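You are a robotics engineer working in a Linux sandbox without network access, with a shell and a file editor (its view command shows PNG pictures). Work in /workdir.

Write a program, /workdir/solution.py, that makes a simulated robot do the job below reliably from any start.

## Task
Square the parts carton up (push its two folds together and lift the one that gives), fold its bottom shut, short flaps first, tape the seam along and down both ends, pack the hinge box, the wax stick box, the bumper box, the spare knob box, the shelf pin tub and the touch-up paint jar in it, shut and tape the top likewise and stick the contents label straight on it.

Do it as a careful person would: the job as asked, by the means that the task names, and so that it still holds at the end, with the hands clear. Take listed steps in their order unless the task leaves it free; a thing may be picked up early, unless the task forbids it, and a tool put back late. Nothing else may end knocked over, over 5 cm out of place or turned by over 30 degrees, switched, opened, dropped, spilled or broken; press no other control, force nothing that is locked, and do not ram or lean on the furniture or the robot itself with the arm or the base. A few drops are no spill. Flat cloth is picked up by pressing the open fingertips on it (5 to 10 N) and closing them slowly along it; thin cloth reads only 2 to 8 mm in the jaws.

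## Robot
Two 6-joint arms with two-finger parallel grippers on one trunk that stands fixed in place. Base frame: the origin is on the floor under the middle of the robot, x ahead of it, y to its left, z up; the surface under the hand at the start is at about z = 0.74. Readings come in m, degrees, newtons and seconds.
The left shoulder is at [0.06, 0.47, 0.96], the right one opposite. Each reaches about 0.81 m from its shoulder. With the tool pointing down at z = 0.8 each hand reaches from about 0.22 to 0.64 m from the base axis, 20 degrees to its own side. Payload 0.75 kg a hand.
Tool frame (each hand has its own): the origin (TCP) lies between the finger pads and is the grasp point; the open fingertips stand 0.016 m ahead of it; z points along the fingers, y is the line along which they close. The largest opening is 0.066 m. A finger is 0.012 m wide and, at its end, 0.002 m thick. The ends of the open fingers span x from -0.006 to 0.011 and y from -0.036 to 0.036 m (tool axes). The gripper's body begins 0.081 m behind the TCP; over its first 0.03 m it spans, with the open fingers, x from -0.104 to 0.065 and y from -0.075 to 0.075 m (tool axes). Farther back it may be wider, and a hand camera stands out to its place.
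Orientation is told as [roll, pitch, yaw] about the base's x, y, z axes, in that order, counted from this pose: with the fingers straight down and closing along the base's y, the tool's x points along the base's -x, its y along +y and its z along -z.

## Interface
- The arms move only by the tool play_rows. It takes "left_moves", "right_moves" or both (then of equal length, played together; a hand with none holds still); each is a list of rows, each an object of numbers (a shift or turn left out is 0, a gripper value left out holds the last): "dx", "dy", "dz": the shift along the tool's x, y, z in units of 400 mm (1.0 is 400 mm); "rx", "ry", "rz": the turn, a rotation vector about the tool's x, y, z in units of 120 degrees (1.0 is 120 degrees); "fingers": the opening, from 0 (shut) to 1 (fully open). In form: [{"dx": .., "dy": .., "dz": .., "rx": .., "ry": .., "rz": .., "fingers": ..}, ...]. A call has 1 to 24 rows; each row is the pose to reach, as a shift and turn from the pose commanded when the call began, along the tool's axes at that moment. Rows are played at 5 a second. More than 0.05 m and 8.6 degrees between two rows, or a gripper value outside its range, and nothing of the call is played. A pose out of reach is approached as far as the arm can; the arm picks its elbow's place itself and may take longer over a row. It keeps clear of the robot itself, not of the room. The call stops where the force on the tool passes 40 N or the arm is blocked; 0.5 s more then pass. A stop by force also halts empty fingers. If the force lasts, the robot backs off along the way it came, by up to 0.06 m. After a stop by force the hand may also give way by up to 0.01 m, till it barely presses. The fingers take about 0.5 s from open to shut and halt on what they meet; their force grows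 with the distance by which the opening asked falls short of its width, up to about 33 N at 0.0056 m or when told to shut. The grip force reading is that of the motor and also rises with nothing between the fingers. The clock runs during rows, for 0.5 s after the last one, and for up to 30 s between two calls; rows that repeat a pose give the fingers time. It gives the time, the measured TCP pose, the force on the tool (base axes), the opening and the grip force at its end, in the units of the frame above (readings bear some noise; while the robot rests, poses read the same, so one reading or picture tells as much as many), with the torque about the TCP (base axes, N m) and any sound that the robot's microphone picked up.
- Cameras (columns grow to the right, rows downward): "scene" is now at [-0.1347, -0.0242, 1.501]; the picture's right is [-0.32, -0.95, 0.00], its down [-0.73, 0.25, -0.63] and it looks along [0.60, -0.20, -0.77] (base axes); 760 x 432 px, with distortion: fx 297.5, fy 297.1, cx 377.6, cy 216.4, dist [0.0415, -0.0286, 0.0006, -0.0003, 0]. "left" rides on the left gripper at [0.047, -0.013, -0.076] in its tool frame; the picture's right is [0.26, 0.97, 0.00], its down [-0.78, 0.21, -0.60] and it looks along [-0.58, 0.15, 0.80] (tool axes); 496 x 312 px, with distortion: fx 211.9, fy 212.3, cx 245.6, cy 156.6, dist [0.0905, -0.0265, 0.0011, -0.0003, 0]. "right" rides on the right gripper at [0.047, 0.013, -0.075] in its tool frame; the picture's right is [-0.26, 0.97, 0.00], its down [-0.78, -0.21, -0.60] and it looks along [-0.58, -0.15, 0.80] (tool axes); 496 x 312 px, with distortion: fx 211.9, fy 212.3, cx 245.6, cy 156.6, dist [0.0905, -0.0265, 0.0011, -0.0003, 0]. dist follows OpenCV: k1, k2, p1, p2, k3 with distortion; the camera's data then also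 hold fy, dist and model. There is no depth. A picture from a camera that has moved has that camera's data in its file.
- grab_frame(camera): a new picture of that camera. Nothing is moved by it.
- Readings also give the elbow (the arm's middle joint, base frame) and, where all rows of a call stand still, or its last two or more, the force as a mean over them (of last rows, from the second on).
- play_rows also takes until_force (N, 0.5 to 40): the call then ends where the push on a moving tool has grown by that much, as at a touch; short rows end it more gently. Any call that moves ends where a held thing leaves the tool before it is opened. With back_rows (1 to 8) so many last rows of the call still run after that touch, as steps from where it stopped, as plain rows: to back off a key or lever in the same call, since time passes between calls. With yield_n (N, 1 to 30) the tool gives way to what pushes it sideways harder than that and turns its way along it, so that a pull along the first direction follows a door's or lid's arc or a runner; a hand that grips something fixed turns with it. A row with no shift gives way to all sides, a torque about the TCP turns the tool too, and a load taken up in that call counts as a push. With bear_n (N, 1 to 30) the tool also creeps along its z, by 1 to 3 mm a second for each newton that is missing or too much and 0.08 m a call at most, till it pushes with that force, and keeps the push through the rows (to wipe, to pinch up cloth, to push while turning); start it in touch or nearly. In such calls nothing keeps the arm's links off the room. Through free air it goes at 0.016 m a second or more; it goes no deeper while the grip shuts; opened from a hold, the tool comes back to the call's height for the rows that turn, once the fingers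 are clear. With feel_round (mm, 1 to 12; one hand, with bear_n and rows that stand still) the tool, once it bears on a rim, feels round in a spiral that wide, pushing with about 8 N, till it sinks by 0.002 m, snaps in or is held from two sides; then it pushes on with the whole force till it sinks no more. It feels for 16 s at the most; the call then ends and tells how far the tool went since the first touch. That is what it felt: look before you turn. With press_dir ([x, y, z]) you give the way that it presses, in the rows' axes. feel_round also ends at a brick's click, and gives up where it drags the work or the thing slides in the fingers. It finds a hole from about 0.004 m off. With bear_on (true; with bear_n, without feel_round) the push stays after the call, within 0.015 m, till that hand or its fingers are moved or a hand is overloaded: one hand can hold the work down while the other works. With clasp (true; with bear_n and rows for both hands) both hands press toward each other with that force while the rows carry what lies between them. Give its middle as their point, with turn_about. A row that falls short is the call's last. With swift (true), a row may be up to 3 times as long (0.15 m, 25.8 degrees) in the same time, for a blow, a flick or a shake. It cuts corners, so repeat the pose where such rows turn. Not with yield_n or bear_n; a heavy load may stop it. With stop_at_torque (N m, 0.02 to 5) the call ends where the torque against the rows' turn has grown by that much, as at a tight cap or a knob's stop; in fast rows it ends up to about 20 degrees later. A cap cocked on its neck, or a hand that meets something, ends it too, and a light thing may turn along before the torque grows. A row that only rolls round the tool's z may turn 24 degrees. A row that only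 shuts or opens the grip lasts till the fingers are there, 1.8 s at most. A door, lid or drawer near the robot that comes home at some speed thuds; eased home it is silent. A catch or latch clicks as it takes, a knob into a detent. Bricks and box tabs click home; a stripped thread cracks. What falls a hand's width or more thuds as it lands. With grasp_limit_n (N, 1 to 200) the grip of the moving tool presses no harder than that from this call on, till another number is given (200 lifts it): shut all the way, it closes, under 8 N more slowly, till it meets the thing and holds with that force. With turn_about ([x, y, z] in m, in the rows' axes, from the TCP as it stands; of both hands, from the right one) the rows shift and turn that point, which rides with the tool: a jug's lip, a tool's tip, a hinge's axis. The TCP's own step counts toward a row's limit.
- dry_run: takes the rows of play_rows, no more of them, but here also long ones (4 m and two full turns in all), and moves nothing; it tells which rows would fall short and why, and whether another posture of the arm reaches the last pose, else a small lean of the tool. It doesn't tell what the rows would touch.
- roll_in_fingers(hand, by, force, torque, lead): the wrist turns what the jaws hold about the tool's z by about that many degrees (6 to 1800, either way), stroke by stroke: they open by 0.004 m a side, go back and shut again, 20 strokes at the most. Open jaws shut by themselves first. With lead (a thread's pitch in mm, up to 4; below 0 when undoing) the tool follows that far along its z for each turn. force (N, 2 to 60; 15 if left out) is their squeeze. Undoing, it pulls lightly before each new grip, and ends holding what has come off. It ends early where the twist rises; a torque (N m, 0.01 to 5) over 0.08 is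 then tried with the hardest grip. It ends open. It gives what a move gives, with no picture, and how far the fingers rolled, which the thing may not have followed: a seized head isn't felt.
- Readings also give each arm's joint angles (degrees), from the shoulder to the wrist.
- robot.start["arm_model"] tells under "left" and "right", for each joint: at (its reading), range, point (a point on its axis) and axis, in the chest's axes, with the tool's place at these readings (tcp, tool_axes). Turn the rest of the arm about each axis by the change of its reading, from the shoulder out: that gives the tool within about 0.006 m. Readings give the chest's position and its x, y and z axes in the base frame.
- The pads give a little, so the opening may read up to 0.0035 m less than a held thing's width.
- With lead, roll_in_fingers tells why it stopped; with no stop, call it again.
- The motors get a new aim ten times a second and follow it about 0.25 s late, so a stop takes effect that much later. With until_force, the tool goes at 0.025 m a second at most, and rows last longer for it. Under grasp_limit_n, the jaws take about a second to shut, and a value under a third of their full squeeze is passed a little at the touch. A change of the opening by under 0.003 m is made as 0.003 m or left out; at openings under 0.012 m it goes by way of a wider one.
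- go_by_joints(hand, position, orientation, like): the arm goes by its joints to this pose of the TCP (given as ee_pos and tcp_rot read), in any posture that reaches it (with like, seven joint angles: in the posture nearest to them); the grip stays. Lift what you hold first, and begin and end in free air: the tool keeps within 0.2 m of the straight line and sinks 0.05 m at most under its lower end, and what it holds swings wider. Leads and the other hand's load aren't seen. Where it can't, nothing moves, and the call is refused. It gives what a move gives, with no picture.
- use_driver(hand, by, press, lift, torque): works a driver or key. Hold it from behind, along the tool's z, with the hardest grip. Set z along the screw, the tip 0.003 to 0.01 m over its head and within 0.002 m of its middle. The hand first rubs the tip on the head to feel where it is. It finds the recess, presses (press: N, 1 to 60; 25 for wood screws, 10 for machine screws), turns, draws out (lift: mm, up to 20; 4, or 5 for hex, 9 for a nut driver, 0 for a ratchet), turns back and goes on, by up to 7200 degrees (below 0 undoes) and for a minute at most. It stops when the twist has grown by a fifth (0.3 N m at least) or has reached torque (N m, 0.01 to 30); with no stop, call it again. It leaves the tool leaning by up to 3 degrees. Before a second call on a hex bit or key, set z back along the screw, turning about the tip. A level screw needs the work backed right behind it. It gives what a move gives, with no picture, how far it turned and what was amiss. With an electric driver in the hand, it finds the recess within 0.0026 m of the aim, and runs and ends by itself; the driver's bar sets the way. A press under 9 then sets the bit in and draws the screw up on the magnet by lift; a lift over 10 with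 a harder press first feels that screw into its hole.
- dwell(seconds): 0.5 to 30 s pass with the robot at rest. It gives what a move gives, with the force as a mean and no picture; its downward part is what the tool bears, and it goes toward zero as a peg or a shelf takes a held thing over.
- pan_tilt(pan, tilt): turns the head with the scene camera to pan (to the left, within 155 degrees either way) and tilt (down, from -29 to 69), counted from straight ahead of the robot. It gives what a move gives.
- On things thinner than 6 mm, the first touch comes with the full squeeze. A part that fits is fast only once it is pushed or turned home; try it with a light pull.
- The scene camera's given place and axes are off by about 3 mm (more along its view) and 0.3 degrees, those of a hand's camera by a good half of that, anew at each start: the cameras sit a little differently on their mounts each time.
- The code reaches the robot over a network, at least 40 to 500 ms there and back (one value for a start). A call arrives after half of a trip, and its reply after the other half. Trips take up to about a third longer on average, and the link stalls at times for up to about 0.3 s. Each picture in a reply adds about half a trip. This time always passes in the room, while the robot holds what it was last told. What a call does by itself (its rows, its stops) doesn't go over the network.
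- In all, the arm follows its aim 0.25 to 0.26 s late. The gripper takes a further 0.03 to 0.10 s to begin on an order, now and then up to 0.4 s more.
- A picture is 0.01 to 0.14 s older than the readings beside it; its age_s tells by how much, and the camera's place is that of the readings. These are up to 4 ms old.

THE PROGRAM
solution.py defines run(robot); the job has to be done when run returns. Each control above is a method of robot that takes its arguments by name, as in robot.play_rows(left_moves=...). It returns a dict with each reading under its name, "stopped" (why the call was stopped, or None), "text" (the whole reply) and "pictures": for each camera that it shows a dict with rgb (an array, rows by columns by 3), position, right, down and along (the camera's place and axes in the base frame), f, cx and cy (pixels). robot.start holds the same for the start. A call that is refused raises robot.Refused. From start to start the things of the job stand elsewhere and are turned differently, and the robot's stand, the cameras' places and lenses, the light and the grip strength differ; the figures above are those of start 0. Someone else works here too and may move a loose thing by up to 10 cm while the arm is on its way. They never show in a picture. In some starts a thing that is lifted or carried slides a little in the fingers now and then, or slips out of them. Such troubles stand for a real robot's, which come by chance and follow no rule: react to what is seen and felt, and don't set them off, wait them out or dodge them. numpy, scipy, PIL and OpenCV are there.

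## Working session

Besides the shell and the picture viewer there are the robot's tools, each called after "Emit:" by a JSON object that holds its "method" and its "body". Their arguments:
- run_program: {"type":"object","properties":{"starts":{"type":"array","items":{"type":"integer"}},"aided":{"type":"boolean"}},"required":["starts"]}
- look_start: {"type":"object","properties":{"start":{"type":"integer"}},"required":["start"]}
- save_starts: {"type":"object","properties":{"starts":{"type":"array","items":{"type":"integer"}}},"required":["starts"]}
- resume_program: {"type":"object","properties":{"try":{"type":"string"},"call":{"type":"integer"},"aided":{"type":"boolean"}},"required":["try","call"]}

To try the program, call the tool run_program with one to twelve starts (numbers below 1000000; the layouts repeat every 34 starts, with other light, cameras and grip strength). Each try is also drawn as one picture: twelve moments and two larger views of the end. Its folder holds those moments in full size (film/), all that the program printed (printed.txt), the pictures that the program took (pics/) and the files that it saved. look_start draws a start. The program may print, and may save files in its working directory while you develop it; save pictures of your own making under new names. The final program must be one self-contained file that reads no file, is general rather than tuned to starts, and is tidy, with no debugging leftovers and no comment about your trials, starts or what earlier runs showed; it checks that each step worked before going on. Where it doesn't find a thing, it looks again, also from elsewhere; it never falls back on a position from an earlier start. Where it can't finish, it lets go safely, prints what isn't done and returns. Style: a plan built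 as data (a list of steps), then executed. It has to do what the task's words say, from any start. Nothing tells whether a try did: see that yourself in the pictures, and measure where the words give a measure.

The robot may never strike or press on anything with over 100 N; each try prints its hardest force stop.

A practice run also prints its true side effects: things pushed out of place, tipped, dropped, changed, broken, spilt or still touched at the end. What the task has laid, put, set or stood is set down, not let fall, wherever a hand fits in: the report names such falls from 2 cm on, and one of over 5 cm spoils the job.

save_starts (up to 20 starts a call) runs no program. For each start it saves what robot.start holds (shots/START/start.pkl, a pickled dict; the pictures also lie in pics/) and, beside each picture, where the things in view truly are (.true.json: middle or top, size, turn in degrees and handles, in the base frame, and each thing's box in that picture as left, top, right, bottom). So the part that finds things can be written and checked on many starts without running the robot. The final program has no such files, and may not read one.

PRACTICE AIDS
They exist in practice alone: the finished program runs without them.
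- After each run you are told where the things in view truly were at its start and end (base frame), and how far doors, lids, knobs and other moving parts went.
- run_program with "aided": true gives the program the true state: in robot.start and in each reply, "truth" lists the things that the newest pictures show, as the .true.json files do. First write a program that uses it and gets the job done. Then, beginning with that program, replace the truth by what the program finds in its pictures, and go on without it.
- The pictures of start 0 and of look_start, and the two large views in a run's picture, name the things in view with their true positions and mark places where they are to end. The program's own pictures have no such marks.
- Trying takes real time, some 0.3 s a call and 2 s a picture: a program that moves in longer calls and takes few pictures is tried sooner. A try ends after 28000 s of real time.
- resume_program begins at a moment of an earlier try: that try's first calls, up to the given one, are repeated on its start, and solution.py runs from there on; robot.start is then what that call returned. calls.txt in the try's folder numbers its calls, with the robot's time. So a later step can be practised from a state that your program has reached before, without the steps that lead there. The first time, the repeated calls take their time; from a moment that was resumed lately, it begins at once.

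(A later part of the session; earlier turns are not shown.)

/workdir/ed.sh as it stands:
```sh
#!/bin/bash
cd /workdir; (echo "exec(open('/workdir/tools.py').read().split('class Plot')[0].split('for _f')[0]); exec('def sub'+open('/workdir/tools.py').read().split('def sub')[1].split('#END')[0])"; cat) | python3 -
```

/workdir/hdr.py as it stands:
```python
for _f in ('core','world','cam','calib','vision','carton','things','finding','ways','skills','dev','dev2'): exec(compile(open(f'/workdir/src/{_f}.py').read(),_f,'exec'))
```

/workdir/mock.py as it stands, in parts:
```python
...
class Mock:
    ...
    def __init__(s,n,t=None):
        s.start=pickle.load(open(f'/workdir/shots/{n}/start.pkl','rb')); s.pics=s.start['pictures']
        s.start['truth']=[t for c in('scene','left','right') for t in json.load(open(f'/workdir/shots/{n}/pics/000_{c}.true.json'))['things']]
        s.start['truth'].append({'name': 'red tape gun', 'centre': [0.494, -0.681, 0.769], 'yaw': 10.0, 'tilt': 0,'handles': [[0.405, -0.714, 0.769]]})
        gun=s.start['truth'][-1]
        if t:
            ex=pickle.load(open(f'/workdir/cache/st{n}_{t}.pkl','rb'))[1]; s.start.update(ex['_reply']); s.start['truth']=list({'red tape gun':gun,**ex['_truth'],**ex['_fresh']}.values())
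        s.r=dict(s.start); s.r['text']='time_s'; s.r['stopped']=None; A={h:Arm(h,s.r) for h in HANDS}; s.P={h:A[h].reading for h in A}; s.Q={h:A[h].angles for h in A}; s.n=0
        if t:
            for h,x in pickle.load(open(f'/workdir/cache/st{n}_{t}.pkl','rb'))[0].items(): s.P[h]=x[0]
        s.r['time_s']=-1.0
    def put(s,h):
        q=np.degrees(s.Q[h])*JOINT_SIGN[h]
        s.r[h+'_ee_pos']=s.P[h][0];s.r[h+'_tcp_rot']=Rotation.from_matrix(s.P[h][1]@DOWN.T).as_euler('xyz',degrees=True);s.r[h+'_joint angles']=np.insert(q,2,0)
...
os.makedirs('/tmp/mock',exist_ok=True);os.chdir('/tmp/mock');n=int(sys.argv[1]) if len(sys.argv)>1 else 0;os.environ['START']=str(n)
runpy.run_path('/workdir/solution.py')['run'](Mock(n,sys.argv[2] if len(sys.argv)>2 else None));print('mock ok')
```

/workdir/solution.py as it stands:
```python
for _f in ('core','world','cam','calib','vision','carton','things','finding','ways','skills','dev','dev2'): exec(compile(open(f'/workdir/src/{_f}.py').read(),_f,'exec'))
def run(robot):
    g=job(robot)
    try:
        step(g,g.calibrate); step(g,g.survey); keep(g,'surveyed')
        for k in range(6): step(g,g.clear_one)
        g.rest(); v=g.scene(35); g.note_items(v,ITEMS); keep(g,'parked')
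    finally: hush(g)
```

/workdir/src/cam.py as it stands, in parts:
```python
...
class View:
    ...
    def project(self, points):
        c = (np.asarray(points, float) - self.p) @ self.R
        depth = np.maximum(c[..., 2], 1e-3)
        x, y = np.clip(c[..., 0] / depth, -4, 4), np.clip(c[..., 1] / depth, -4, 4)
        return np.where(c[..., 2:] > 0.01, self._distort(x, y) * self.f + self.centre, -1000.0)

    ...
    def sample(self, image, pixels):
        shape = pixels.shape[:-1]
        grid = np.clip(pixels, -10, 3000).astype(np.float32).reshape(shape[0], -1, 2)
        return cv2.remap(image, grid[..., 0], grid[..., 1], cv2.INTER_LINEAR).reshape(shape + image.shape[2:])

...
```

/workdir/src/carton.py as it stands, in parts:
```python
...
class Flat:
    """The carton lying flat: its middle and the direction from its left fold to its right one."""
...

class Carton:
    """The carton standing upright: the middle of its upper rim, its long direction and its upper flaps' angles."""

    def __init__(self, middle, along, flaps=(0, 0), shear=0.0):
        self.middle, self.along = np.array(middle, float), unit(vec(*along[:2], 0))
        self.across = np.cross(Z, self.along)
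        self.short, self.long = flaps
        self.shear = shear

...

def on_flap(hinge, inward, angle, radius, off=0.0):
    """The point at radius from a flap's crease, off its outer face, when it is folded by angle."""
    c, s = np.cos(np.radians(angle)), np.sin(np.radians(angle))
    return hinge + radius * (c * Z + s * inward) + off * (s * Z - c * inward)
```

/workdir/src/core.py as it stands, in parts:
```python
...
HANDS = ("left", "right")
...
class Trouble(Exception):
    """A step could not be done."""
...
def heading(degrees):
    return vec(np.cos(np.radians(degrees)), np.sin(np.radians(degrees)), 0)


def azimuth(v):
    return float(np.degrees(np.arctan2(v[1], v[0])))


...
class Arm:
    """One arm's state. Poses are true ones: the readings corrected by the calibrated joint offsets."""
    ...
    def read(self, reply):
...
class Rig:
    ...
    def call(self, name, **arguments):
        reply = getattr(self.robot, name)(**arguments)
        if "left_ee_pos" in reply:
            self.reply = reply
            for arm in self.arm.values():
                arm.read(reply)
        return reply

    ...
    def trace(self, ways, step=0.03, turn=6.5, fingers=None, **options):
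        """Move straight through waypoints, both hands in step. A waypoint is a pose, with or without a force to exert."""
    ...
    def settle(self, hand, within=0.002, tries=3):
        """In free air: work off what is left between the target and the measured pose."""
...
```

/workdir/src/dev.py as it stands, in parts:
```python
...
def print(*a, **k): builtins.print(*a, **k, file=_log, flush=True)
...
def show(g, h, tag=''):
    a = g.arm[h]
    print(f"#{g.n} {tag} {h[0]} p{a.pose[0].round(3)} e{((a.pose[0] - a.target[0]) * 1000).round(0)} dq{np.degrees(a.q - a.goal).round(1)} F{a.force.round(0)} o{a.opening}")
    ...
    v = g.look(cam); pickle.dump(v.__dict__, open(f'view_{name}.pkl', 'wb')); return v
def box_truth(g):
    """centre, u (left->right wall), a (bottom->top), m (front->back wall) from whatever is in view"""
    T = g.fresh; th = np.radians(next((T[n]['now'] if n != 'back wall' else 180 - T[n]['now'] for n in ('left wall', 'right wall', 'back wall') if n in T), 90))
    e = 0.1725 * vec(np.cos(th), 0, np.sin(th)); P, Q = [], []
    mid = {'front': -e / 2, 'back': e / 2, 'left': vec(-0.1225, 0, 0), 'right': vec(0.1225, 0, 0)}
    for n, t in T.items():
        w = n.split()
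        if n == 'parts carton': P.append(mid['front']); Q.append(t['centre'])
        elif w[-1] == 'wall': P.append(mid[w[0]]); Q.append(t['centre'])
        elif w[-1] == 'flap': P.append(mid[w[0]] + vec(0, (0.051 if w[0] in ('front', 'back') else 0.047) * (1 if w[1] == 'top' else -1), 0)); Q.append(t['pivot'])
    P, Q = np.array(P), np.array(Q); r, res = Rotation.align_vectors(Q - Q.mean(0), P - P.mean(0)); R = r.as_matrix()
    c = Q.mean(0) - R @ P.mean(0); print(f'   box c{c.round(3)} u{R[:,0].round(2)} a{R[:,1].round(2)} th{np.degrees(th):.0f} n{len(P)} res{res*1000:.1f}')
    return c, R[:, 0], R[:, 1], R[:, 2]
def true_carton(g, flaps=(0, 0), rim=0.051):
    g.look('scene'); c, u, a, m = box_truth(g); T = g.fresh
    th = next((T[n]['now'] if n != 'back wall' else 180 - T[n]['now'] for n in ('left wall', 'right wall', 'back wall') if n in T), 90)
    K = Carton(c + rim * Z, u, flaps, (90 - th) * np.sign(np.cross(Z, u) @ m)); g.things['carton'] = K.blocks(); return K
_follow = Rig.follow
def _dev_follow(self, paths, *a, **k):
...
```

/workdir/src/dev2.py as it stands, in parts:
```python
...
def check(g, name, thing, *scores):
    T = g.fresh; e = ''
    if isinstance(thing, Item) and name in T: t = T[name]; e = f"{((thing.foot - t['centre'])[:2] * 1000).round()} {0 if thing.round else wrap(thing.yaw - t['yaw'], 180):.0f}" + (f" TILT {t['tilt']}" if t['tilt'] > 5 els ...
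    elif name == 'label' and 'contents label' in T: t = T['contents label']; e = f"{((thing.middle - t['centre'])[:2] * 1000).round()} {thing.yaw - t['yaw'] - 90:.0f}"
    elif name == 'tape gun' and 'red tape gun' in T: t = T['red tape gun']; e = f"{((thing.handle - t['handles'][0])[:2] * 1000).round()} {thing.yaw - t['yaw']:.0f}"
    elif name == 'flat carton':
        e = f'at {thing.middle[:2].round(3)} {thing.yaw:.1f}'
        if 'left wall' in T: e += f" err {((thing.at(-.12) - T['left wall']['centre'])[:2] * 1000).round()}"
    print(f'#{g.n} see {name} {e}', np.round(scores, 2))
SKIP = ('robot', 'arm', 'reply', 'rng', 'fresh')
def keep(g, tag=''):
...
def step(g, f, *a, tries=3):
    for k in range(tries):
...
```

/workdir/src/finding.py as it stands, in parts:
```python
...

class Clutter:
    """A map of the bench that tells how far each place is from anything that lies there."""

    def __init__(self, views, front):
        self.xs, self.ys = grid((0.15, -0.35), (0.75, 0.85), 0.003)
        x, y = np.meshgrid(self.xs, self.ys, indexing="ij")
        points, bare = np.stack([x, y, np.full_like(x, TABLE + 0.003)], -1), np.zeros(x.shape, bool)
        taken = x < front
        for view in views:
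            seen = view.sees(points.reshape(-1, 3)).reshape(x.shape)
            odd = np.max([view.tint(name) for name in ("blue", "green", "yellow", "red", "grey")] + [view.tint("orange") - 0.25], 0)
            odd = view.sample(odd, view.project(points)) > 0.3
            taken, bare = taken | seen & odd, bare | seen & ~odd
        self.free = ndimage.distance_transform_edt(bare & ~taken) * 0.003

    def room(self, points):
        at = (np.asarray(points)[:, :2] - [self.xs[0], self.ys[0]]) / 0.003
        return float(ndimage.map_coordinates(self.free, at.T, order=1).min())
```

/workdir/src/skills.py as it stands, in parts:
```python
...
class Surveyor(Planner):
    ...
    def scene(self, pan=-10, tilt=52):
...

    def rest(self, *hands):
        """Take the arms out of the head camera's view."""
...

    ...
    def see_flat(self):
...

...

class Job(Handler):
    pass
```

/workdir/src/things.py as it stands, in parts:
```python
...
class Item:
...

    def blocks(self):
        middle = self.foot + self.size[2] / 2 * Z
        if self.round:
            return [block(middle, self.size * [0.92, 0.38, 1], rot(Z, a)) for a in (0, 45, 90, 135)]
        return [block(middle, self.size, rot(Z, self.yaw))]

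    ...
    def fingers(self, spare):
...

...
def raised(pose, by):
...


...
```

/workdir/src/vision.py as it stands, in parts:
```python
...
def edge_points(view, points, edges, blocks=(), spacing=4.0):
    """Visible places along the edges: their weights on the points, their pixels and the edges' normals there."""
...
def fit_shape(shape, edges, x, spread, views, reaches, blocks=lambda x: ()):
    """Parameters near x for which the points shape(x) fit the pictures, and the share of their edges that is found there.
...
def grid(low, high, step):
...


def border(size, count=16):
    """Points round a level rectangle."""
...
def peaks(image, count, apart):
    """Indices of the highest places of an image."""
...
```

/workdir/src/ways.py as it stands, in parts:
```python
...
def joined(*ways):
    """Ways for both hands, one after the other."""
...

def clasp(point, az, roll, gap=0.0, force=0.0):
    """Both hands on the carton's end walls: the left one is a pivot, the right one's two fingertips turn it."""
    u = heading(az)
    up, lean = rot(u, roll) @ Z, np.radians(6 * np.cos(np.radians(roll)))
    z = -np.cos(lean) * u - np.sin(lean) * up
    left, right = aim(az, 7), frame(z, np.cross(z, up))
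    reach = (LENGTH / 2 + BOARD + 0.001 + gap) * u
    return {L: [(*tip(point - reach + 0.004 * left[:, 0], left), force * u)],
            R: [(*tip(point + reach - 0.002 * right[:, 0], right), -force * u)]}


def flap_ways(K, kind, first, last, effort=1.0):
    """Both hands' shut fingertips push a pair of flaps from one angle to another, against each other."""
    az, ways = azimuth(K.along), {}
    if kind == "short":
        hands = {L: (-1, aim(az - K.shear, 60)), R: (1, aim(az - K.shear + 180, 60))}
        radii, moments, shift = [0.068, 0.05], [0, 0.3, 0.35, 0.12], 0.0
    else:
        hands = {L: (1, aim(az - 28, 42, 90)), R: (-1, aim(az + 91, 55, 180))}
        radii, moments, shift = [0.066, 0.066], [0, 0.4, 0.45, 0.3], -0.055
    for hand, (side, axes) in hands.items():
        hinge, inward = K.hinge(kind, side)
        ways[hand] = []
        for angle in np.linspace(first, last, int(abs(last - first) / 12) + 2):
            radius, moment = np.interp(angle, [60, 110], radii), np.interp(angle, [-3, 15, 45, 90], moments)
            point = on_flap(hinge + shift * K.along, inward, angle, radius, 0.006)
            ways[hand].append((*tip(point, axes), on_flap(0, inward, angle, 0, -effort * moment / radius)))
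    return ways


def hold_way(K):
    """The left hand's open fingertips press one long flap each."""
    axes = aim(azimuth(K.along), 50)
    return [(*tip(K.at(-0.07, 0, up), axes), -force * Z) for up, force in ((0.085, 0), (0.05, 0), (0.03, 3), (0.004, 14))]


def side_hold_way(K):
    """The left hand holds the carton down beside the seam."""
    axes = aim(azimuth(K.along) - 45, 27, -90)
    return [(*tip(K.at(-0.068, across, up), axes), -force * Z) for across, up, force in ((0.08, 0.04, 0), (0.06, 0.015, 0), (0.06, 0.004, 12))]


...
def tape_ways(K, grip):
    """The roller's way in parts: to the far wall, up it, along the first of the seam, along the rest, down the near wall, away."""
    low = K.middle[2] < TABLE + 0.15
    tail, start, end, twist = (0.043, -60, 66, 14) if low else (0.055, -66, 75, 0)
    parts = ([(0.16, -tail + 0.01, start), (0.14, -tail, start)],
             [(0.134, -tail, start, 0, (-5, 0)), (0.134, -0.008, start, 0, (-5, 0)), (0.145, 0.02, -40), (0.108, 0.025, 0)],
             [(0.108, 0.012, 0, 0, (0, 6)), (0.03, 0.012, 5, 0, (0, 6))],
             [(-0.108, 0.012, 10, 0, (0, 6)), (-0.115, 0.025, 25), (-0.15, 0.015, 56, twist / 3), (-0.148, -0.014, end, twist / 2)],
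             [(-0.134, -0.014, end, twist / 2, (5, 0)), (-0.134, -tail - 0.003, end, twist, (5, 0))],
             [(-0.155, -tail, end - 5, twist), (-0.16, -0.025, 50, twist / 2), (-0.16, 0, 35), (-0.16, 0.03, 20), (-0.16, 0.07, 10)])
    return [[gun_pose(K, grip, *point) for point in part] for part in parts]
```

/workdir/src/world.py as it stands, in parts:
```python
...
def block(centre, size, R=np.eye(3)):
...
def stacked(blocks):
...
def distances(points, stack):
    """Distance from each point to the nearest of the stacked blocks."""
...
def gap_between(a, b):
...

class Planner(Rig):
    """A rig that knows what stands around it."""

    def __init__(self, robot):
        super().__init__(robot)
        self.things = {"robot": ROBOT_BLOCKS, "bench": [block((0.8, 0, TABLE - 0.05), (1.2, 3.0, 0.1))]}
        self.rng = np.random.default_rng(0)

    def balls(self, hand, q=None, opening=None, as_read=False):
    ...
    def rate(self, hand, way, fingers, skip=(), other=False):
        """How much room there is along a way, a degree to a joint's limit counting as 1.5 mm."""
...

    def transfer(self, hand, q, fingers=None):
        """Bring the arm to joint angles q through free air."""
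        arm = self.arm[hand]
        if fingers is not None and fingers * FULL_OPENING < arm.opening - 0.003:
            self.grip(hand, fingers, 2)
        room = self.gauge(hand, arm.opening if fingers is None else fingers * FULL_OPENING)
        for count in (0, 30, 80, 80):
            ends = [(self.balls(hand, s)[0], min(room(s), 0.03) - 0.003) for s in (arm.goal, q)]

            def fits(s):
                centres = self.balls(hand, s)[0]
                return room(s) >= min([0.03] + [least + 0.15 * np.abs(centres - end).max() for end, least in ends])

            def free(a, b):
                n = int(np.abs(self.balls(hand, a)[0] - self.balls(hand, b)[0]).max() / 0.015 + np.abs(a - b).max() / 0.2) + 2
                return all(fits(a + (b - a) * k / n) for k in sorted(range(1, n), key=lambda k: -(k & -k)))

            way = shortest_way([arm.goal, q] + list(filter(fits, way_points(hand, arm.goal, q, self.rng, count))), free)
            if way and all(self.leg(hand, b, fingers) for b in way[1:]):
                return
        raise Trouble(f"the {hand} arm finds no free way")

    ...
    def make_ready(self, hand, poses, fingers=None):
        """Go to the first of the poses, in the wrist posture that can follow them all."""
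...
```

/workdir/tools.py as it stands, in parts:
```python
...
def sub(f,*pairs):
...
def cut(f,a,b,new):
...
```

```bash
cd /workdir && ls runs | tail -50 | tr '\n' ' '; for r in 025 042 045 054 064 067 072; do ls runs/${r}_*/pics/*scene.png | tail -1; done; cat crop.py mont.py; sed -n 1,200p tools.py | head -90
```

```text
031_start0 032_start0 033_start0 034_start0 035_start0 036_start0 037_start0 038_start0 039_start0 040_start0 041_start0 042_start0 043_start0 044_start0 045_start0 046_start0 047_start0 048_start0 049_start0 050_start0 051_start0 052_start0 053_start0 054_start0 055_start0 056_start0 057_start0 058_start0 059_start0 060_start0 061_start0 062_start0 063_start0 064_start0 065_start0 066_start0 067_start0 068_start0 069_start0 070_start0 071_start0 072_start0 073_start0 073_start18 073_start2 073_start9 074_start18 074_start5 074_start6 075_start5 runs/025_start0/pics/161_scene.png
runs/042_start0/pics/236_scene.png
runs/045_start0/pics/270_scene.png
runs/054_start0/pics/381_scene.png
runs/064_start0/pics/448_scene.png
runs/067_start0/pics/644_scene.png
runs/072_start0/pics/581_scene.png
"""crop.py x0 y0 x1 y1 scale cols files... -> /tmp/a.png"""
import sys
from PIL import Image, ImageDraw
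x0,y0,x1,y1=map(int,sys.argv[1:5]); s=float(sys.argv[5]); c=int(sys.argv[6]); fs=sys.argv[7:]
w,h=int((x1-x0)*s),int((y1-y0)*s); o=Image.new('RGB',(w*min(c,len(fs)),h*((len(fs)+c-1)//c)))
for i,f in enumerate(fs):
    im=Image.open(f).convert('RGB').crop((x0,y0,x1,y1)).resize((w,h),Image.BICUBIC); ImageDraw.Draw(im).text((2,2),f.split('/')[-1],fill='yellow'); o.paste(im,(i%c*w,i//c*h))
o.save('/tmp/a.png')
import sys
from PIL import Image, ImageDraw
# usage: mont.py out cols scale files...
out,cols,sc=sys.argv[1],int(sys.argv[2]),float(sys.argv[3])
ims=[Image.open(f).convert('RGB') for f in sys.argv[4:]]
w=max(int(i.width*sc) for i in ims);h=max(int(i.height*sc) for i in ims)
W=Image.new('RGB',(w*cols,h*((len(ims)+cols-1)//cols)))
for k,(i,f) in enumerate(zip(ims,sys.argv[4:])):
    i=i.resize((int(i.width*sc),int(i.height*sc)),Image.LANCZOS); ImageDraw.Draw(i).text((3,3),f.split('/')[-1],fill=(255,255,0))
    W.paste(i,(w*(k%cols),h*(k//cols)))
W.save(out)
import pickle,json,glob,sys,os
from PIL import Image
for _f in ('core','cam'): exec(open(f'/workdir/src/{_f}.py').read())
def loadpic(f):
    d=json.load(open(f.replace('.png','.json'))); d['rgb']=np.array(Image.open(f).convert('RGB')); return d
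def truth0(s): return {t['name']:t for c in('left','right','scene') for t in json.load(open(f'/workdir/shots/{s}/pics/000_{c}.true.json'))['things']}
def save(im,f='/tmp/a.png'): Image.fromarray(np.ascontiguousarray(im)).save(f)
def lastrun(k=1): return sorted(glob.glob('/workdir/runs/*/'))[-k]
np.set_printoptions(precision=4,suppress=True,linewidth=170)
def joints_of(h,r): return np.radians(np.delete(r[h+'_joint angles'],2))*([-1,1,1,-1,1,-1] if h=='left' else 1)
def loadview(f):
    v=View.__new__(View); v.__dict__.update(pickle.load(open(f,'rb'))); return v
class Plot:
    C=dict(b=(0,0,255),orange=(255,110,0),y=(210,190,0),g=(0,160,0),c=(0,200,220),k=(0,0,0),brown=(190,140,140),r=(255,0,0))
    def __init__(s,x,y,w=520,h=400,step=.5):
        s.x,s.y,s.w,s.h=x,y,w,h; s.im=np.full((h,w,3),255,np.uint8)
        for v in np.arange(np.ceil(x[0]/step)*step,x[1],step): u=int(s.px(v,0)[0]); s.im[:,u]=220; cv2.putText(s.im,f'{v:g}',(u,h-4),0,.4,(0,0,0))
        for v in np.arange(np.ceil(y[0]/step)*step,y[1],step): u=min(h-1,int(s.px(0,v)[1])); s.im[u]=220; cv2.putText(s.im,f'{v:g}',(2,u),0,.4,(0,0,0))
    def px(s,a,b): return (a-s.x[0])/(s.x[1]-s.x[0])*s.w,(s.y[1]-b)/(s.y[1]-s.y[0])*s.h
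    def plot(s,a,b,_=None,c='k',ms=1):
        for u,v in zip(*s.px(np.array(a),np.array(b))): cv2.circle(s.im,(int(u),int(v)),ms-1,s.C[c],-1)
def loadall():
    for f in ('world','calib','vision','carton','things','finding','ways'): exec(compile(open(f'/workdir/src/{f}.py').read(),f,'exec'),globals())
def mkview(d): v=View.__new__(View); v.__dict__.update(d); return v
def draw(im,v,P,edges,c=(255,0,255),k=1):
    for a,b in edges:
        px=v.project(np.linspace(P[a],P[b],8))
        if (px>-500).all(): cv2.polylines(im,[(((px+.5)*k-.5)*16).astype(np.int32)],False,c,1,cv2.LINE_AA,4)
NOB=(np.array([[0,0,5.]]),np.array([.01]))
def calviews(s):
    S,mark=pickle.load(open(f'/workdir/runs/073_start{s}/shots.pkl','rb')); f=pickle.load(open(f'/workdir/cache/cal{s}.pkl','rb')); MOUNT.update(f['mount']); out=[]
    for cam,d,q in S:
        v=mkview(d)
        if q is not None: v.carry(fk(cam,q,NOMINAL),fk(cam,q+f['offset'][cam])); q=q+f['offset'][cam]
        v.p,v.R=v.adjusted(f['camera'][cam]); out.append(Sight(v,NOB if q is None else arm_balls(cam,q,.066)))
    return out
def shotview(s):
    r=pickle.load(open(f'/workdir/shots/{s}/start.pkl','rb')); B=[arm_balls(h,joints_of(h,r),.066) for h in HANDS]
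    return Sight(View(r['pictures']['scene']),[np.concatenate(p) for p in zip(*B)])
def sub(f,*pairs):
    f='/workdir/src/'+f+'.py'; s=open(f).read()
    for a,b in pairs:
        assert s.count(a)==1,(f,a,s.count(a)); s=s.replace(a,b)
    open(f,'w').write(s)
def cut(f,a,b,new):
    f='/workdir/src/'+f+'.py'; s=open(f).read(); i=s.index(a); j=s.index(b,i+1) if b else len(s); open(f,'w').write(s[:i]+new+s[j:])
#END
def surveyviews(s):
    old=pickle.load(open(f'/workdir/runs/073_start{s}/fit.pkl','rb')); f=pickle.load(open(f'/workdir/cache/cal{s}.pkl','rb')); MOUNT.update(f['mount']); out=[]
    B=[arm_balls(h,ik(h,*REST[h]),.066) for h in HANDS]; B=[np.concatenate(p) for p in zip(*B)]
    for cam,d,q,T in pickle.load(open(f'/workdir/runs/073_start{s}/views.pkl','rb'))[:3]:
        v=mkview(d); fx=old['fix'][cam]; v.R=v.R@turned(fx[3:]).T; v.p=v.p-v.R@fx[:3]/1000; v.p,v.R=v.adjusted(f['camera'][cam]); out.append(Sight(v,B))
    return out,f
```

```bash
cd /workdir && python3 crop.py 230 60 560 330 1.3 3 runs/025_start0/pics/161_scene.png runs/042_start0/pics/236_scene.png runs/045_start0/pics/270_scene.png runs/054_start0/pics/381_scene.png runs/064_start0/pics/448_scene.png runs/067_start0/pics/644_scene.png
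```

```text
(no output)
```

View /tmp/a.png

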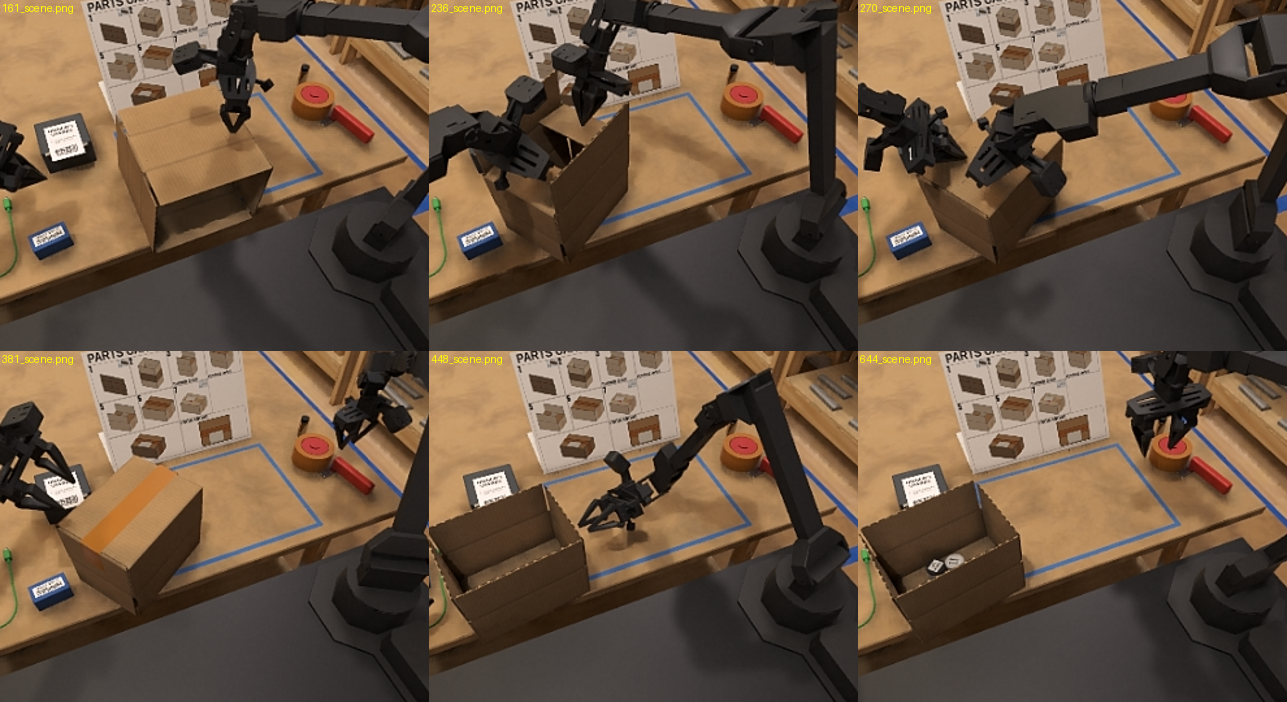

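```bash
cd /workdir && grep -h "box c" runs/0{54,64,67,72}_start0/log.txt | awk 'NR%3==0' | head -8; ./ed.sh <<'E'
cut('carton','class Carton:','def on_flap','''LYING, ON_FLAPS, UPRIGHT = "lying on its side", "standing on its open flaps", "standing on its bottom"


class Carton:
    """The opened carton: the place of its middle, its long direction, how it stands, and its upper flaps' angles.

    Lying, its upper end is the one toward the robot. Shear is by how much its corners are off the square."""

    def __init__(self, place, yaw, stance, flaps=(0, 0), shear=0.0):
        self.yaw, self.stance, self.flaps, self.shear = yaw, stance, tuple(flaps), shear
        level = {LYING: 0.002 + (WIDTH + 0.002) / 2 * np.cos(np.radians(shear)), ON_FLAPS: 0.136, UPRIGHT: 0.055}[stance]
        self.centre, self.along = vec(*place[:2], TABLE + level), heading(yaw)
        self.up = heading(yaw - 90) if stance == LYING else Z
        self.across = np.cross(self.up, self.along)
        self.slant = rot(self.up, -shear) @ self.across

    def at(self, along, across, up=0.0):
        """A point given from the middle of the upper rim."""
        return self.centre + along * self.along + across * self.slant + (HEIGHT / 2 + up) * self.up

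    def with_flaps(self, short, long):
        return Carton(self.centre, self.yaw, self.stance, (short, long), self.shear)

    def hinge(self, kind, side):
        """Middle of an upper flap's crease, and the way in which that flap folds."""
        if kind == "short":
            return self.at(side * (LENGTH / 2 + 0.001), 0, -BOARD), side * np.cross(self.up, self.slant)
        return self.at(0, side * (WIDTH / 2 + 0.001)), -side * self.across

    def sides(self):
        """For each wall: its crease, its axes, its width and depth, and its flap's axes and length."""
        for kind, span, reach, angle in zip(("short", "long"), (WIDTH, LENGTH), (SHORT_FLAP, LONG_FLAP), self.flaps):
            for side in (1, -1):
                hinge, inward = self.hinge(kind, side)
                axes = np.column_stack([inward, np.cross(self.up, inward), self.up])
                depth = (hinge - self.centre) @ self.up + (0.055 if self.stance == UPRIGHT else HEIGHT / 2 + reach)
                yield hinge, axes, span, depth, rot(axes[:, 1], angle) @ axes, reach

    def blocks(self):
        return [b for hinge, axes, span, depth, flap, reach in self.sides()
                for b in (block(hinge - depth / 2 * self.up, (BOARD, span, depth), axes),
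                          block(hinge + reach / 2 * flap[:, 2], (BOARD, span - 0.005, reach), flap))]

    def points(self):
        """For each wall, both ends of its foot, of its crease and of its flap's free edge."""
        out = []
        for hinge, axes, span, depth, flap, reach in self.sides():
            outside, half = hinge - 0.003 * axes[:, 0], (span / 2 + 0.003) * axes[:, 1]
            edge = hinge + reach * flap[:, 2] - 0.001 * flap[:, 0]
            out += [middle + end * half for middle in (outside - depth * self.up, outside, edge) for end in (1, -1)]
        return np.array(out)

    def edges(self):
        """Those that can be seen as edges, as pairs of indices into points()."""
        pairs = []
        for wall in range(4):
            angle, covered = self.flaps[wall // 2], wall < 2 and self.flaps[1] > 70
            own = [(0, 1), (0, 2)] + [(2, 3)] * (angle > 25) + [(2, 4), (3, 5), (4, 5)] * (not covered and (wall < 2 or angle < 80))
            pairs += [(6 * wall + a, 6 * wall + b) for a, b in own]
        return pairs

    def surface(self):
        """Points spread over all its edges."""
        points = self.points()
        return np.vstack([np.linspace(points[6 * wall + a], points[6 * wall + b], 9)
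                          for wall in range(4) for a, b in ((0, 1), (0, 2), (2, 3), (2, 4), (4, 5))])


''')
sub('finding',('class Clutter:','''def fit_carton(carton, views, reaches=(0.016, 0.008, 0.004)):
    def moved(x):
        return Carton(x, x[2], carton.stance, x[3:5], x[5])

    spread = vec(0.02, 0.02, 10, 6, 10, 1 if carton.stance == UPRIGHT else 10)
    x, share = fit_shape(lambda x: moved(x).points(), lambda view, points: [("any", carton.edges())],
                         [*carton.centre[:2], carton.yaw, *carton.flaps, carton.shear], spread, views, reaches, lambda x: moved(x).blocks())
    return moved(x), share


def find_carton(carton, view):
    """The carton at the place near its last one where the picture has most of its edges."""
    slopes = np.dstack([cv2.Sobel(cv2.GaussianBlur(view.light, (0, 0), 1.5), -1, *way) for way in ((1, 0), (0, 1))])
    xs, ys = grid((-0.13, -0.13), (0.135, 0.135), 0.006)
    shifts, guesses = np.array([vec(x, y, 0) for x in xs for y in ys]), []
    for turn in range(-24, 25, 4):
        guess = Carton(carton.centre, carton.yaw + turn, carton.stance, carton.flaps, carton.shear)
        weights, _, normals = edge_points(view, guess.points(), guess.edges(), guess.blocks(), 7)
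        if len(weights):
            across = (view.sample(slopes, view.project(shifts[:, None] + weights @ guess.points())) * normals).sum(2)
            score = np.tanh(np.abs(across) / 0.35).mean(1).reshape(len(xs), len(ys))
            guesses += [(score[i, j], xs[i], ys[j], guess.yaw) for i, j in peaks(score, 3, 5)]
    fits = [fit_carton(Carton(carton.centre + vec(x, y, 0), yaw, carton.stance, carton.flaps, carton.shear), [view], (0.01, 0.006, 0.004))
            for _, x, y, yaw in sorted(guesses)[-6:]]
    return max(fits + [(carton, 0.0)], key=lambda fit: fit[1])


class Clutter:'''))
sub('ways',('def clasp(point','''def press_way(flat, goal):
    """The right hand's open fingertips press on the flat carton and drag it; it follows a turn only while it slides."""
    strokes = 1 + 2 * int(abs(goal.yaw - flat.yaw) / 9 + 0.6)
    way = []
    for k in range(strokes + 1):
        share = k / strokes
        at = Flat(flat.middle + (goal.middle - flat.middle) * share - 0.04 * Y * (k % 2 == 1 and k < strokes), flat.yaw + (goal.yaw - flat.yaw) * share)
        way.append((*tip(at.at(-0.015, 0, 0.011), aim(at.yaw + 180, 84)), -10 * Z))
    return [raised(way[0], 0.07), raised(way[0], 0.012)] + way + [raised(way[-1], 0.004), raised(way[-1], 0.07)]


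def squaring_ways(flat):
    """The left hand's way as a stop at the left fold; the right one's in parts: push, lift, stand up, bend over, let back."""
    fold, crease, u = flat.at(-0.205), flat.at(0.035, 0.03, 0.004), flat.along

    def stop(along, up):
        return tip(fold + along * u + up * Z, aim(flat.yaw + 15, 48, -90))

    def poke(angle, push, down=45, up=0.0):
        axes = aim(flat.yaw + 180, down, 28)
        lower = axes[:, 1] * -np.sign(axes[:, 1] @ (Z - u))
        edge = crease + WIDTH * (np.cos(np.radians(angle)) * u + np.sin(np.radians(angle)) * Z)
        return tip(edge - push * u + up * Z + 0.006 * axes[:, 0] - 0.034 * lower, axes)

    left = [stop(-0.015, 0.04), stop(-0.014, -0.001), stop(0.006, -0.001), stop(-0.04, 0.02), stop(-0.15, 0.2)]
    right = [[poke(2, -0.015, up=0.04), poke(2, -0.014, up=-0.003), poke(2, 0.012, up=-0.003)],
             [poke(8, 0.012), poke(14, 0.012), poke(20, 0.008)],
             [poke(angle, 0.004, np.interp(angle, [40, 80], [45, 80])) for angle in range(30, 81, 10)] + [poke(85, 0, 88, -0.002)],
             [poke(angle, 0, 88, -0.002) for angle in range(95, 136, 10)],
             [poke(angle, 0, 88, up) for angle, up in ((130, 0), (120, 0.001), (110, 0.003), (100, 0.004), (95, 0.05))]]
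    return left, right


def lying_tube(flat):
    return Carton(flat.at(-0.08), flat.yaw, LYING, shear=5)


Carry = namedtuple("Carry", "roll turn up top force")
STAND_UP, TURN_OVER, BRING = Carry(90, -90, 0, 0.94, 12), Carry(-35, 180, -0.025, 0.94, 12), Carry(180, 0, 0.025, 0.85, 15)


def carry_stages(K, goal, carry):
    """Where the clasped point goes, as (point, azimuth, roll): from the carton's place, through the air, to the goal."""
    start = K.centre + carry.up * K.up
    end = goal.centre + carry.up * np.cos(np.radians(carry.turn)) * Z
    over = [(vec(*(start + (end - start) * k)[:2], carry.top), K.yaw + (goal.yaw - K.yaw) * k, carry.roll + carry.turn * k)
            for k in np.linspace(0, 1, 13)]
    return [(start, *over[0][1:])] + over + [(end, *over[-1][1:])]


def carried_surface(K, stages):
    """Points of the carton all along its way."""
    start, _, first = stages[0]
    own = K.surface() - start
    return np.vstack([p + own @ (rot(Z, az - K.yaw) @ rot(K.along, roll - first)).T for p, az, roll in stages])


def beside(stage):
    return clasp(stage[0] + 0.02 * Z, *stage[1:], 0.035)


def carry_ways(stages):
    return joined(beside(stages[0]), *(clasp(*stage) for stage in stages), beside(stages[-1]))


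def clasp(point'''),
('az, ways = azimuth(K.along), {}','az, ways = K.yaw, {}'),
('aim(azimuth(K.along), 50)','aim(K.yaw, 50)'),('aim(azimuth(K.along) - 45, 27, -90)','aim(K.yaw - 45, 27, -90)'),
('low = K.middle[2] < TABLE + 0.15','low = K.stance == UPRIGHT'))
sub('world',('''    def transfer(self''','''    def rate_both(self, ways, fingers, skip=()):
        """Like rate, for both hands moving in step."""
        least = min(self.rate(hand, ways[hand], fingers[hand], skip) for hand in HANDS)
        for poses in zip(*(ways[hand] for hand in HANDS)) if least > 0 else ():
            for as_read in (False, True):
                least = min(least, 0.004 + gap_between(*(self.balls(hand, ik(hand, *pose[:2]), fingers[hand] * FULL_OPENING, as_read)
                                                         for hand, pose in zip(HANDS, poses))))
        return least

    def clearance(self, points, skip=()):
        return float(distances(points, stacked(self.blocks(("bench", "carton") + skip))).min())

    def transfer(self'''),
('class Planner(Rig):','''def best_of(options, ratings, enough):
    """The first option whose least rating is enough, or else the best one; ratings(option) yields them one by one."""
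    best = -0.5, None
    for option in options:
        least = np.inf
        for rating in ratings(option):
            least = min(least, rating)
            if least <= best[0]:
                break
        else:
            best = least, option
            if least >= enough:
                break
    print('  best', round(best[0], 4))  # DEV
    return best


def places_round(x, y, yaw, reach, turns):
    """Places and yaws near these, the nearest first."""
    options = [(dx, dy, turn) for dx in np.arange(reach[0], reach[1], 0.012) for dy in np.arange(reach[2], reach[3], 0.015) for turn in turns]
    return [(vec(x + dx, y + dy, TABLE), yaw + turn) for dx, dy, turn in sorted(options, key=lambda o: np.linalg.norm(o * vec(1, 1, 0.003)))]


class Planner(Rig):'''))
cut('skills','class Job(Handler):',None,'''# ---------------------------------------------------------------- squaring and carrying the carton

NOT_CARTON = ("carton", "bench")
CLASP_FINGERS, SHUT = {L: 0, R: 0.85}, {L: 0, R: 0}


class Erector(Handler):
    def note_carton(self, carton):
        self.carton, self.things["carton"] = carton, carton.blocks()
        return carton

    def see_carton(self):
        for pan in (-10, -10, 5, -25):
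            view = self.scene(pan)
            carton, share = fit_carton(self.carton, [view])
            if share < 0.7:
                carton, share = max((carton, share), find_carton(self.carton, view), key=lambda fit: fit[1])
            check(self, "carton", carton, share)  # DEV
            if share > 0.5:
                return self.note_carton(carton)
            self.rest(*(hand for hand in HANDS if self.held[hand] is None))
        raise Trouble(f"cannot find the carton {self.carton.stance}")

    def get_ready(self, see, ways, fingers):
        """Bring the hands to the first poses of ways(thing), and again if the thing has been moved meanwhile."""
        thing = see()
        for _ in range(4):
            planned = ways(thing)
            for hand in planned:
                self.make_ready(hand, planned[hand], fingers[hand])
            thing = see()
            if all(np.linalg.norm(ways(thing)[hand][0][0] - planned[hand][0][0]) < 0.012 for hand in planned):
                return thing
        raise Trouble("the carton does not keep its place")

    def squaring_ratings(self, flat):
        tube = lying_tube(flat)
        yield self.clearance(flat.surface()) - 0.005
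        yield self.clearance(Carton(flat.at(-0.145), flat.yaw, LYING, shear=-45).surface()) - 0.005
        left, right = squaring_ways(flat)
        yield self.rate(L, left, 0, NOT_CARTON)
        yield self.rate(R, sum(right, []), 1, NOT_CARTON)
        yield self.rate_both(joined(beside((tube.centre, tube.yaw, STAND_UP.roll)), clasp(tube.centre, tube.yaw, STAND_UP.roll)),
                             CLASP_FINGERS, NOT_CARTON)

    def slide_flat(self):
        """Drag the flat carton to where both hands can work on it."""
        _, goal = best_of((Flat(*at) for at in places_round(0.39, -0.305, -90, (-0.048, 0.04, -0.06, 0.04), (0, 6, -6, 12, 18))),
                          self.squaring_ratings, 0.012)
        print('  goal', goal.middle, goal.yaw)  # DEV
        for _ in range(5):
            flat = self.see_flat()
            if np.linalg.norm(flat.middle - goal.middle) < 0.008 and abs(flat.yaw - goal.yaw) < 3:
                return
            way = press_way(self.get_ready(self.see_flat, lambda flat: {R: press_way(flat, goal)}, {R: 1}), goal)
            self.trace({R: way[:3]}, step=0.015)
            self.trace({R: way[3:]}, step=0.015, turn=3)
        if min(self.squaring_ratings(self.see_flat())) < 0.003:
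            raise Trouble("the flat carton does not slide to its place")

    def square(self):
        """Push the folds together, lift the right one and bend the carton past the square, so that it stays open."""
        def ways(flat):
            left, right = squaring_ways(flat)
            return {L: left, R: sum(right, [])}

        flat = self.get_ready(self.see_flat, ways, {L: 0, R: 1})
        left, (push, lift, stand, over, back) = squaring_ways(flat)
        self.trace({L: left[:1], R: push[:1]})
        for hand in HANDS:
            self.settle(hand)
        self.trace({L: left[1:2], R: push[1:2]}, step=0.015)
        self.trace({L: left[2:3], R: push[2:]}, step=0.006); show(self, L); show(self, R); carton(self)
        self.trace({R: lift}, step=0.01); show(self, R); carton(self)
        self.trace({R: stand}, step=0.015); show(self, R); carton(self)
        self.trace({L: left[3:]})
        self.trace({R: over}, step=0.015); show(self, R); carton(self)
        self.call("dwell", seconds=2); carton(self)
        self.trace({R: back}, step=0.015); carton(self)
        self.note_carton(lying_tube(flat))
        if abs(self.see_carton().shear) > 20:
            raise Trouble("the carton does not stay open")

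    def carry_ratings(self, K, goal, carry):
        stages = carry_stages(K, goal, carry)
        yield self.clearance(carried_surface(K, stages[1:])) - 0.005
        yield self.rate_both(carry_ways(stages), CLASP_FINGERS, NOT_CARTON)

    def carry(self, goal, carry):
        """Clasp the carton between both hands, lift it, turn it about its length and set it down at the goal."""
        K = self.get_ready(self.see_carton, lambda K: carry_ways(carry_stages(K, goal, carry)), CLASP_FINGERS)
        first, *over, last = carry_stages(K, goal, carry)
        self.trace(clasp(*first, gap=0.014))
        for hand in HANDS:
            self.settle(hand)
        self.trace(joined(clasp(*first, gap=0.001), clasp(*first, force=carry.force)), step=0.007); show(self, L); show(self, R); carton(self)
        self.trace(clasp(*over[0], force=carry.force), step=0.015); show(self, L); show(self, R); box_truth(self)
        self.trace(joined(*(clasp(*stage, force=carry.force) for stage in over[1:7])), step=0.015, turn=5); box_truth(self)
        self.trace(joined(*(clasp(*stage, force=carry.force) for stage in over[7:])), step=0.015, turn=5); show(self, L); show(self, R); box_truth(self)
        self.trace(clasp(last[0] + 0.012 * Z, *last[1:], force=carry.force), step=0.015); box_truth(self)
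        self.trace(clasp(last[0] - 0.004 * Z, *last[1:], force=carry.force), step=0.006); box_truth(self)
        self.trace(joined(clasp(*last), clasp(*last, gap=0.012), beside(last)), step=0.008)
        self.note_carton(goal)
        self.see_carton()


class Job(Erector):
    pass
''')
sub('carton',('''    def blocks(self):
        return [block(self.at(0, 0, 0.007)''','''    def surface(self):
        return np.array([self.at(x, y, 0.007) for x, y, _ in border((LENGTH + WIDTH, 0.272))])

    def blocks(self):
        return [block(self.at(0, 0, 0.007)'''))
sub('dev2',("    print(f'#{g.n} see {name}","""    elif name == 'carton':
        e = f'at {thing.centre[:2].round(3)} {thing.yaw:.1f} sh {thing.shear:.0f} fl {np.round(thing.flaps)}'
        try:
            c, u, a, m, th = box_truth(g, False); sh = (90 - th) * np.sign(np.cross(thing.up, u) @ m)
            e += f" err {((thing.centre - c) * 1000).round()} {thing.yaw - azimuth(u):.1f} sh {thing.shear - sh:.1f} true" + ''.join(f" {T[n]['now']:.0f}" for n in sorted(T, key=lambda n: (n.split()[0] in ('front', 'back'), n)) if n.endswith(('top' if thing.stance == UPRIGHT else 'bottom') + ' flap'))
        except Exception: pass
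    print(f'#{g.n} see {name}"""))
sub('dev',("def box_truth(g):","def box_truth(g, say=True):"),
("    c = Q.mean(0) - R @ P.mean(0); print(","    c = Q.mean(0) - R @ P.mean(0)\n    if say: print("),
("    return c, R[:, 0], R[:, 1], R[:, 2]","    return c, R[:, 0], R[:, 1], R[:, 2], np.degrees(th)"),
("    P, Q = np.array(P)","    if len(P) < 3 and say: return\n    P, Q = np.array(P)"))
cut('dev','def true_carton','_follow = Rig.follow','')
E
cat src/dev.py | tail -5 | cut -c1-100; cat cache/index.txt; grep -n " 410\.\| 143\.3" runs/075_start5/calls.txt
```

```text
   box c[ 0.378 -0.114  0.877] u[ 0.57 -0.82  0.  ] a[ 0. -0. -1.] th89 n9 res2.5
   box c[0.351 0.005 0.916] u[ 0.16 -0.99 -0.01] a[-0.01 -0.01  1.  ] th89 n9 res1.7
   box c[0.352 0.005 0.792] u[ 0.15 -0.99 -0.  ] a[0. 0. 1.] th89 n8 res2.6
   box c[ 0.375 -0.117  0.792] u[ 0.42 -0.91  0.  ] a[-0.  0.  1.] th90 n9 res2.7
    if gap < 0.012 or m < 4:
        s = f'   !! call {self.n + 1} gap {gap * 1000:.0f} margin {m:.0f}'; print(s)
        if self.reply['time_s'] < 0: builtins.print(s)
    return _follow(self, paths, *a, **k)
Rig.follow = _dev_follow
075_start5 start 5 time 143.3 n 73 surveyed
075_start5 start 5 time 410.9 n 211 parked
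72:72 143.3 s dwell
210:210 410.9 s dwell
```

```bash
cd /workdir && ./ed.sh <<'E'
sub('carton',("ON_FLAPS: 0.136, UPRIGHT: 0.055}","ON_FLAPS: 0.137, UPRIGHT: 0.052}"),("(0.055 if self.stance","(0.052 if self.stance"))
sub('dev2',("    return g\ndef hush","""    if robot.start['time_s'] < 0:
        globals().update(find_flat=lambda *a: (g.flat, 1), fit_flat=lambda f, v: (f, 1), fit_carton=lambda c, *a, **k: (c, 1), find_gun=lambda *a: (g.gun, 1), fit_gun=lambda f, v: (f, 1),
                         find_label=lambda *a: (g.feeder, 1), fit_label=lambda f, v: (f, 1), find_item=lambda n, *a, **k: (g.items[n], 1), show=lambda *a: 0, carton=lambda *a: 0)
    return g
def hush"""))
E
python3 - <<'E'
s=open('/workdir/mock.py').read()
a=s.index("        s.start['truth']=[t for"); b=s.index("    def put(")
s=s[:a]+'''        s.start['truth']=[]; s.kept_time=float(t or 0); st=None
        if t: st=pickle.load(open(f'/workdir/cache/k{n}_{t}.pkl','rb')); s.start.update(st['reply']); s.start['truth']=[]
        s.start['time_s']=-1.0
        s.r=dict(s.start); s.r['text']='time_s'; s.r['stopped']=None; A={h:Arm(h,s.r) for h in HANDS}; s.P={h:st['arms'][h]['sent'] if st else A[h].reading for h in A}; s.Q={h:A[h].angles for h in A}; s.n=0
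'''+s[b:]
s=s.replace("shots/{n}/start.pkl","shots/{n%34%20}/start.pkl").replace("print('mock ok')","print('mock ok');os.system('grep -v see log.txt|tail -${T:-25}|cut -c1-170')")
open('/workdir/mock.py','w').write(s)
E
cat hdr.py - > solution.py <<'E'
def run(robot):
    g=job(robot)
    try:
        step(g,g.slide_flat,tries=1); keep(g,'slid')
        step(g,g.square,tries=1); keep(g,'squared')
        step(g,g.carry,Carton((.36,-.135),-69,ON_FLAPS),STAND_UP,tries=1); keep(g,'standing')
    finally: hush(g)
E
python3 lint.py; time python3 mock.py 5 410.9
```

```text
no attribute sum return errors(x), {camera: sum(g.sum() > 12 for g, shot in zip(good, shots) if s
lint doneTraceback (most recent call last):
  File "/workdir/mock.py", line 32, in <module>
    runpy.run_path('/workdir/solution.py')['run'](Mock(n,sys.argv[2] if len(sys.argv)>2 else None));print('mock ok');os.system('grep -v see log.txt|tail -${T:-25}|cut -c1-170')
    ~~~~~~~~~~~~~~~~~~~~~~~~~~~~~~~~~~~~~~~~~~~~~^^^^^^^^^^^^^^^^^^^^^^^^^^^^^^^^^^^^^^^^^^^^^^^^^^
  File "/workdir/solution.py", line 5, in run
    step(g,g.slide_flat,tries=1); keep(g,'slid')
    ~~~~^^^^^^^^^^^^^^^^^^^^^^^^
  File "dev2", line 59, in step
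  File "skills", line 299, in slide_flat
<run_path>.Trouble: the flat carton does not slide to its place

real	0m4.947s
user	0m4.519s
sys	0m0.312s
```

```bash
cd /workdir && grep -v see /tmp/mock/log.txt | head; cat > /tmp/w/j.py <<'E'
"""offline job from a kept state: exec, then g=load(start,time)"""
import os,sys
src=open('/workdir/mock.py').read().split("os.makedirs('/tmp/mock'")[0]; exec(src)
os.makedirs('/tmp/mock',exist_ok=True);os.chdir('/tmp/mock')
exec(open('/workdir/hdr.py').read()); import builtins; dprint=print; print=builtins.print
def load(n,t):
    os.environ['START']=str(n); return job(Mock(n,str(t)))
E
cat > /tmp/w/t1.py <<'E'
exec(open('/tmp/w/j.py').read())
g=load(5,410.9)
for at in [((.39,-.305),-90),((.37,-.305),-90),((.37,-.335),-90),((.36,-.32),-84),((.39,-.35),-90),((.38,-.32),-78)]:
    print(at,np.round(list(g.squaring_ratings(Flat(*at))),4))
E
python3 /tmp/w/t1.py
```

```text
== slide_flat () t=-1
  best 0.0076
  goal [ 0.402 -0.35   0.74 ] -72
TROUBLE Trouble('the flat carton does not slide to its place')
((0.39, -0.305), -90) [-0.0111 -0.0349 -0.0015  0.0302  0.0084]
((0.37, -0.305), -90) [-0.0051 -0.0317  0.013   0.0309  0.0127]
((0.37, -0.335), -90) [ 0.0235 -0.0209  0.0077  0.0138  0.0127]
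((0.36, -0.32), -84) [ 0.0062 -0.0047  0.0006  0.0244  0.0127]
((0.39, -0.35), -90) [ 0.0319 -0.0193 -0.0114  0.0028 -0.0043]
((0.38, -0.32), -78) [-0.003  -0.0039 -0.0034  0.0296  0.0127]
```

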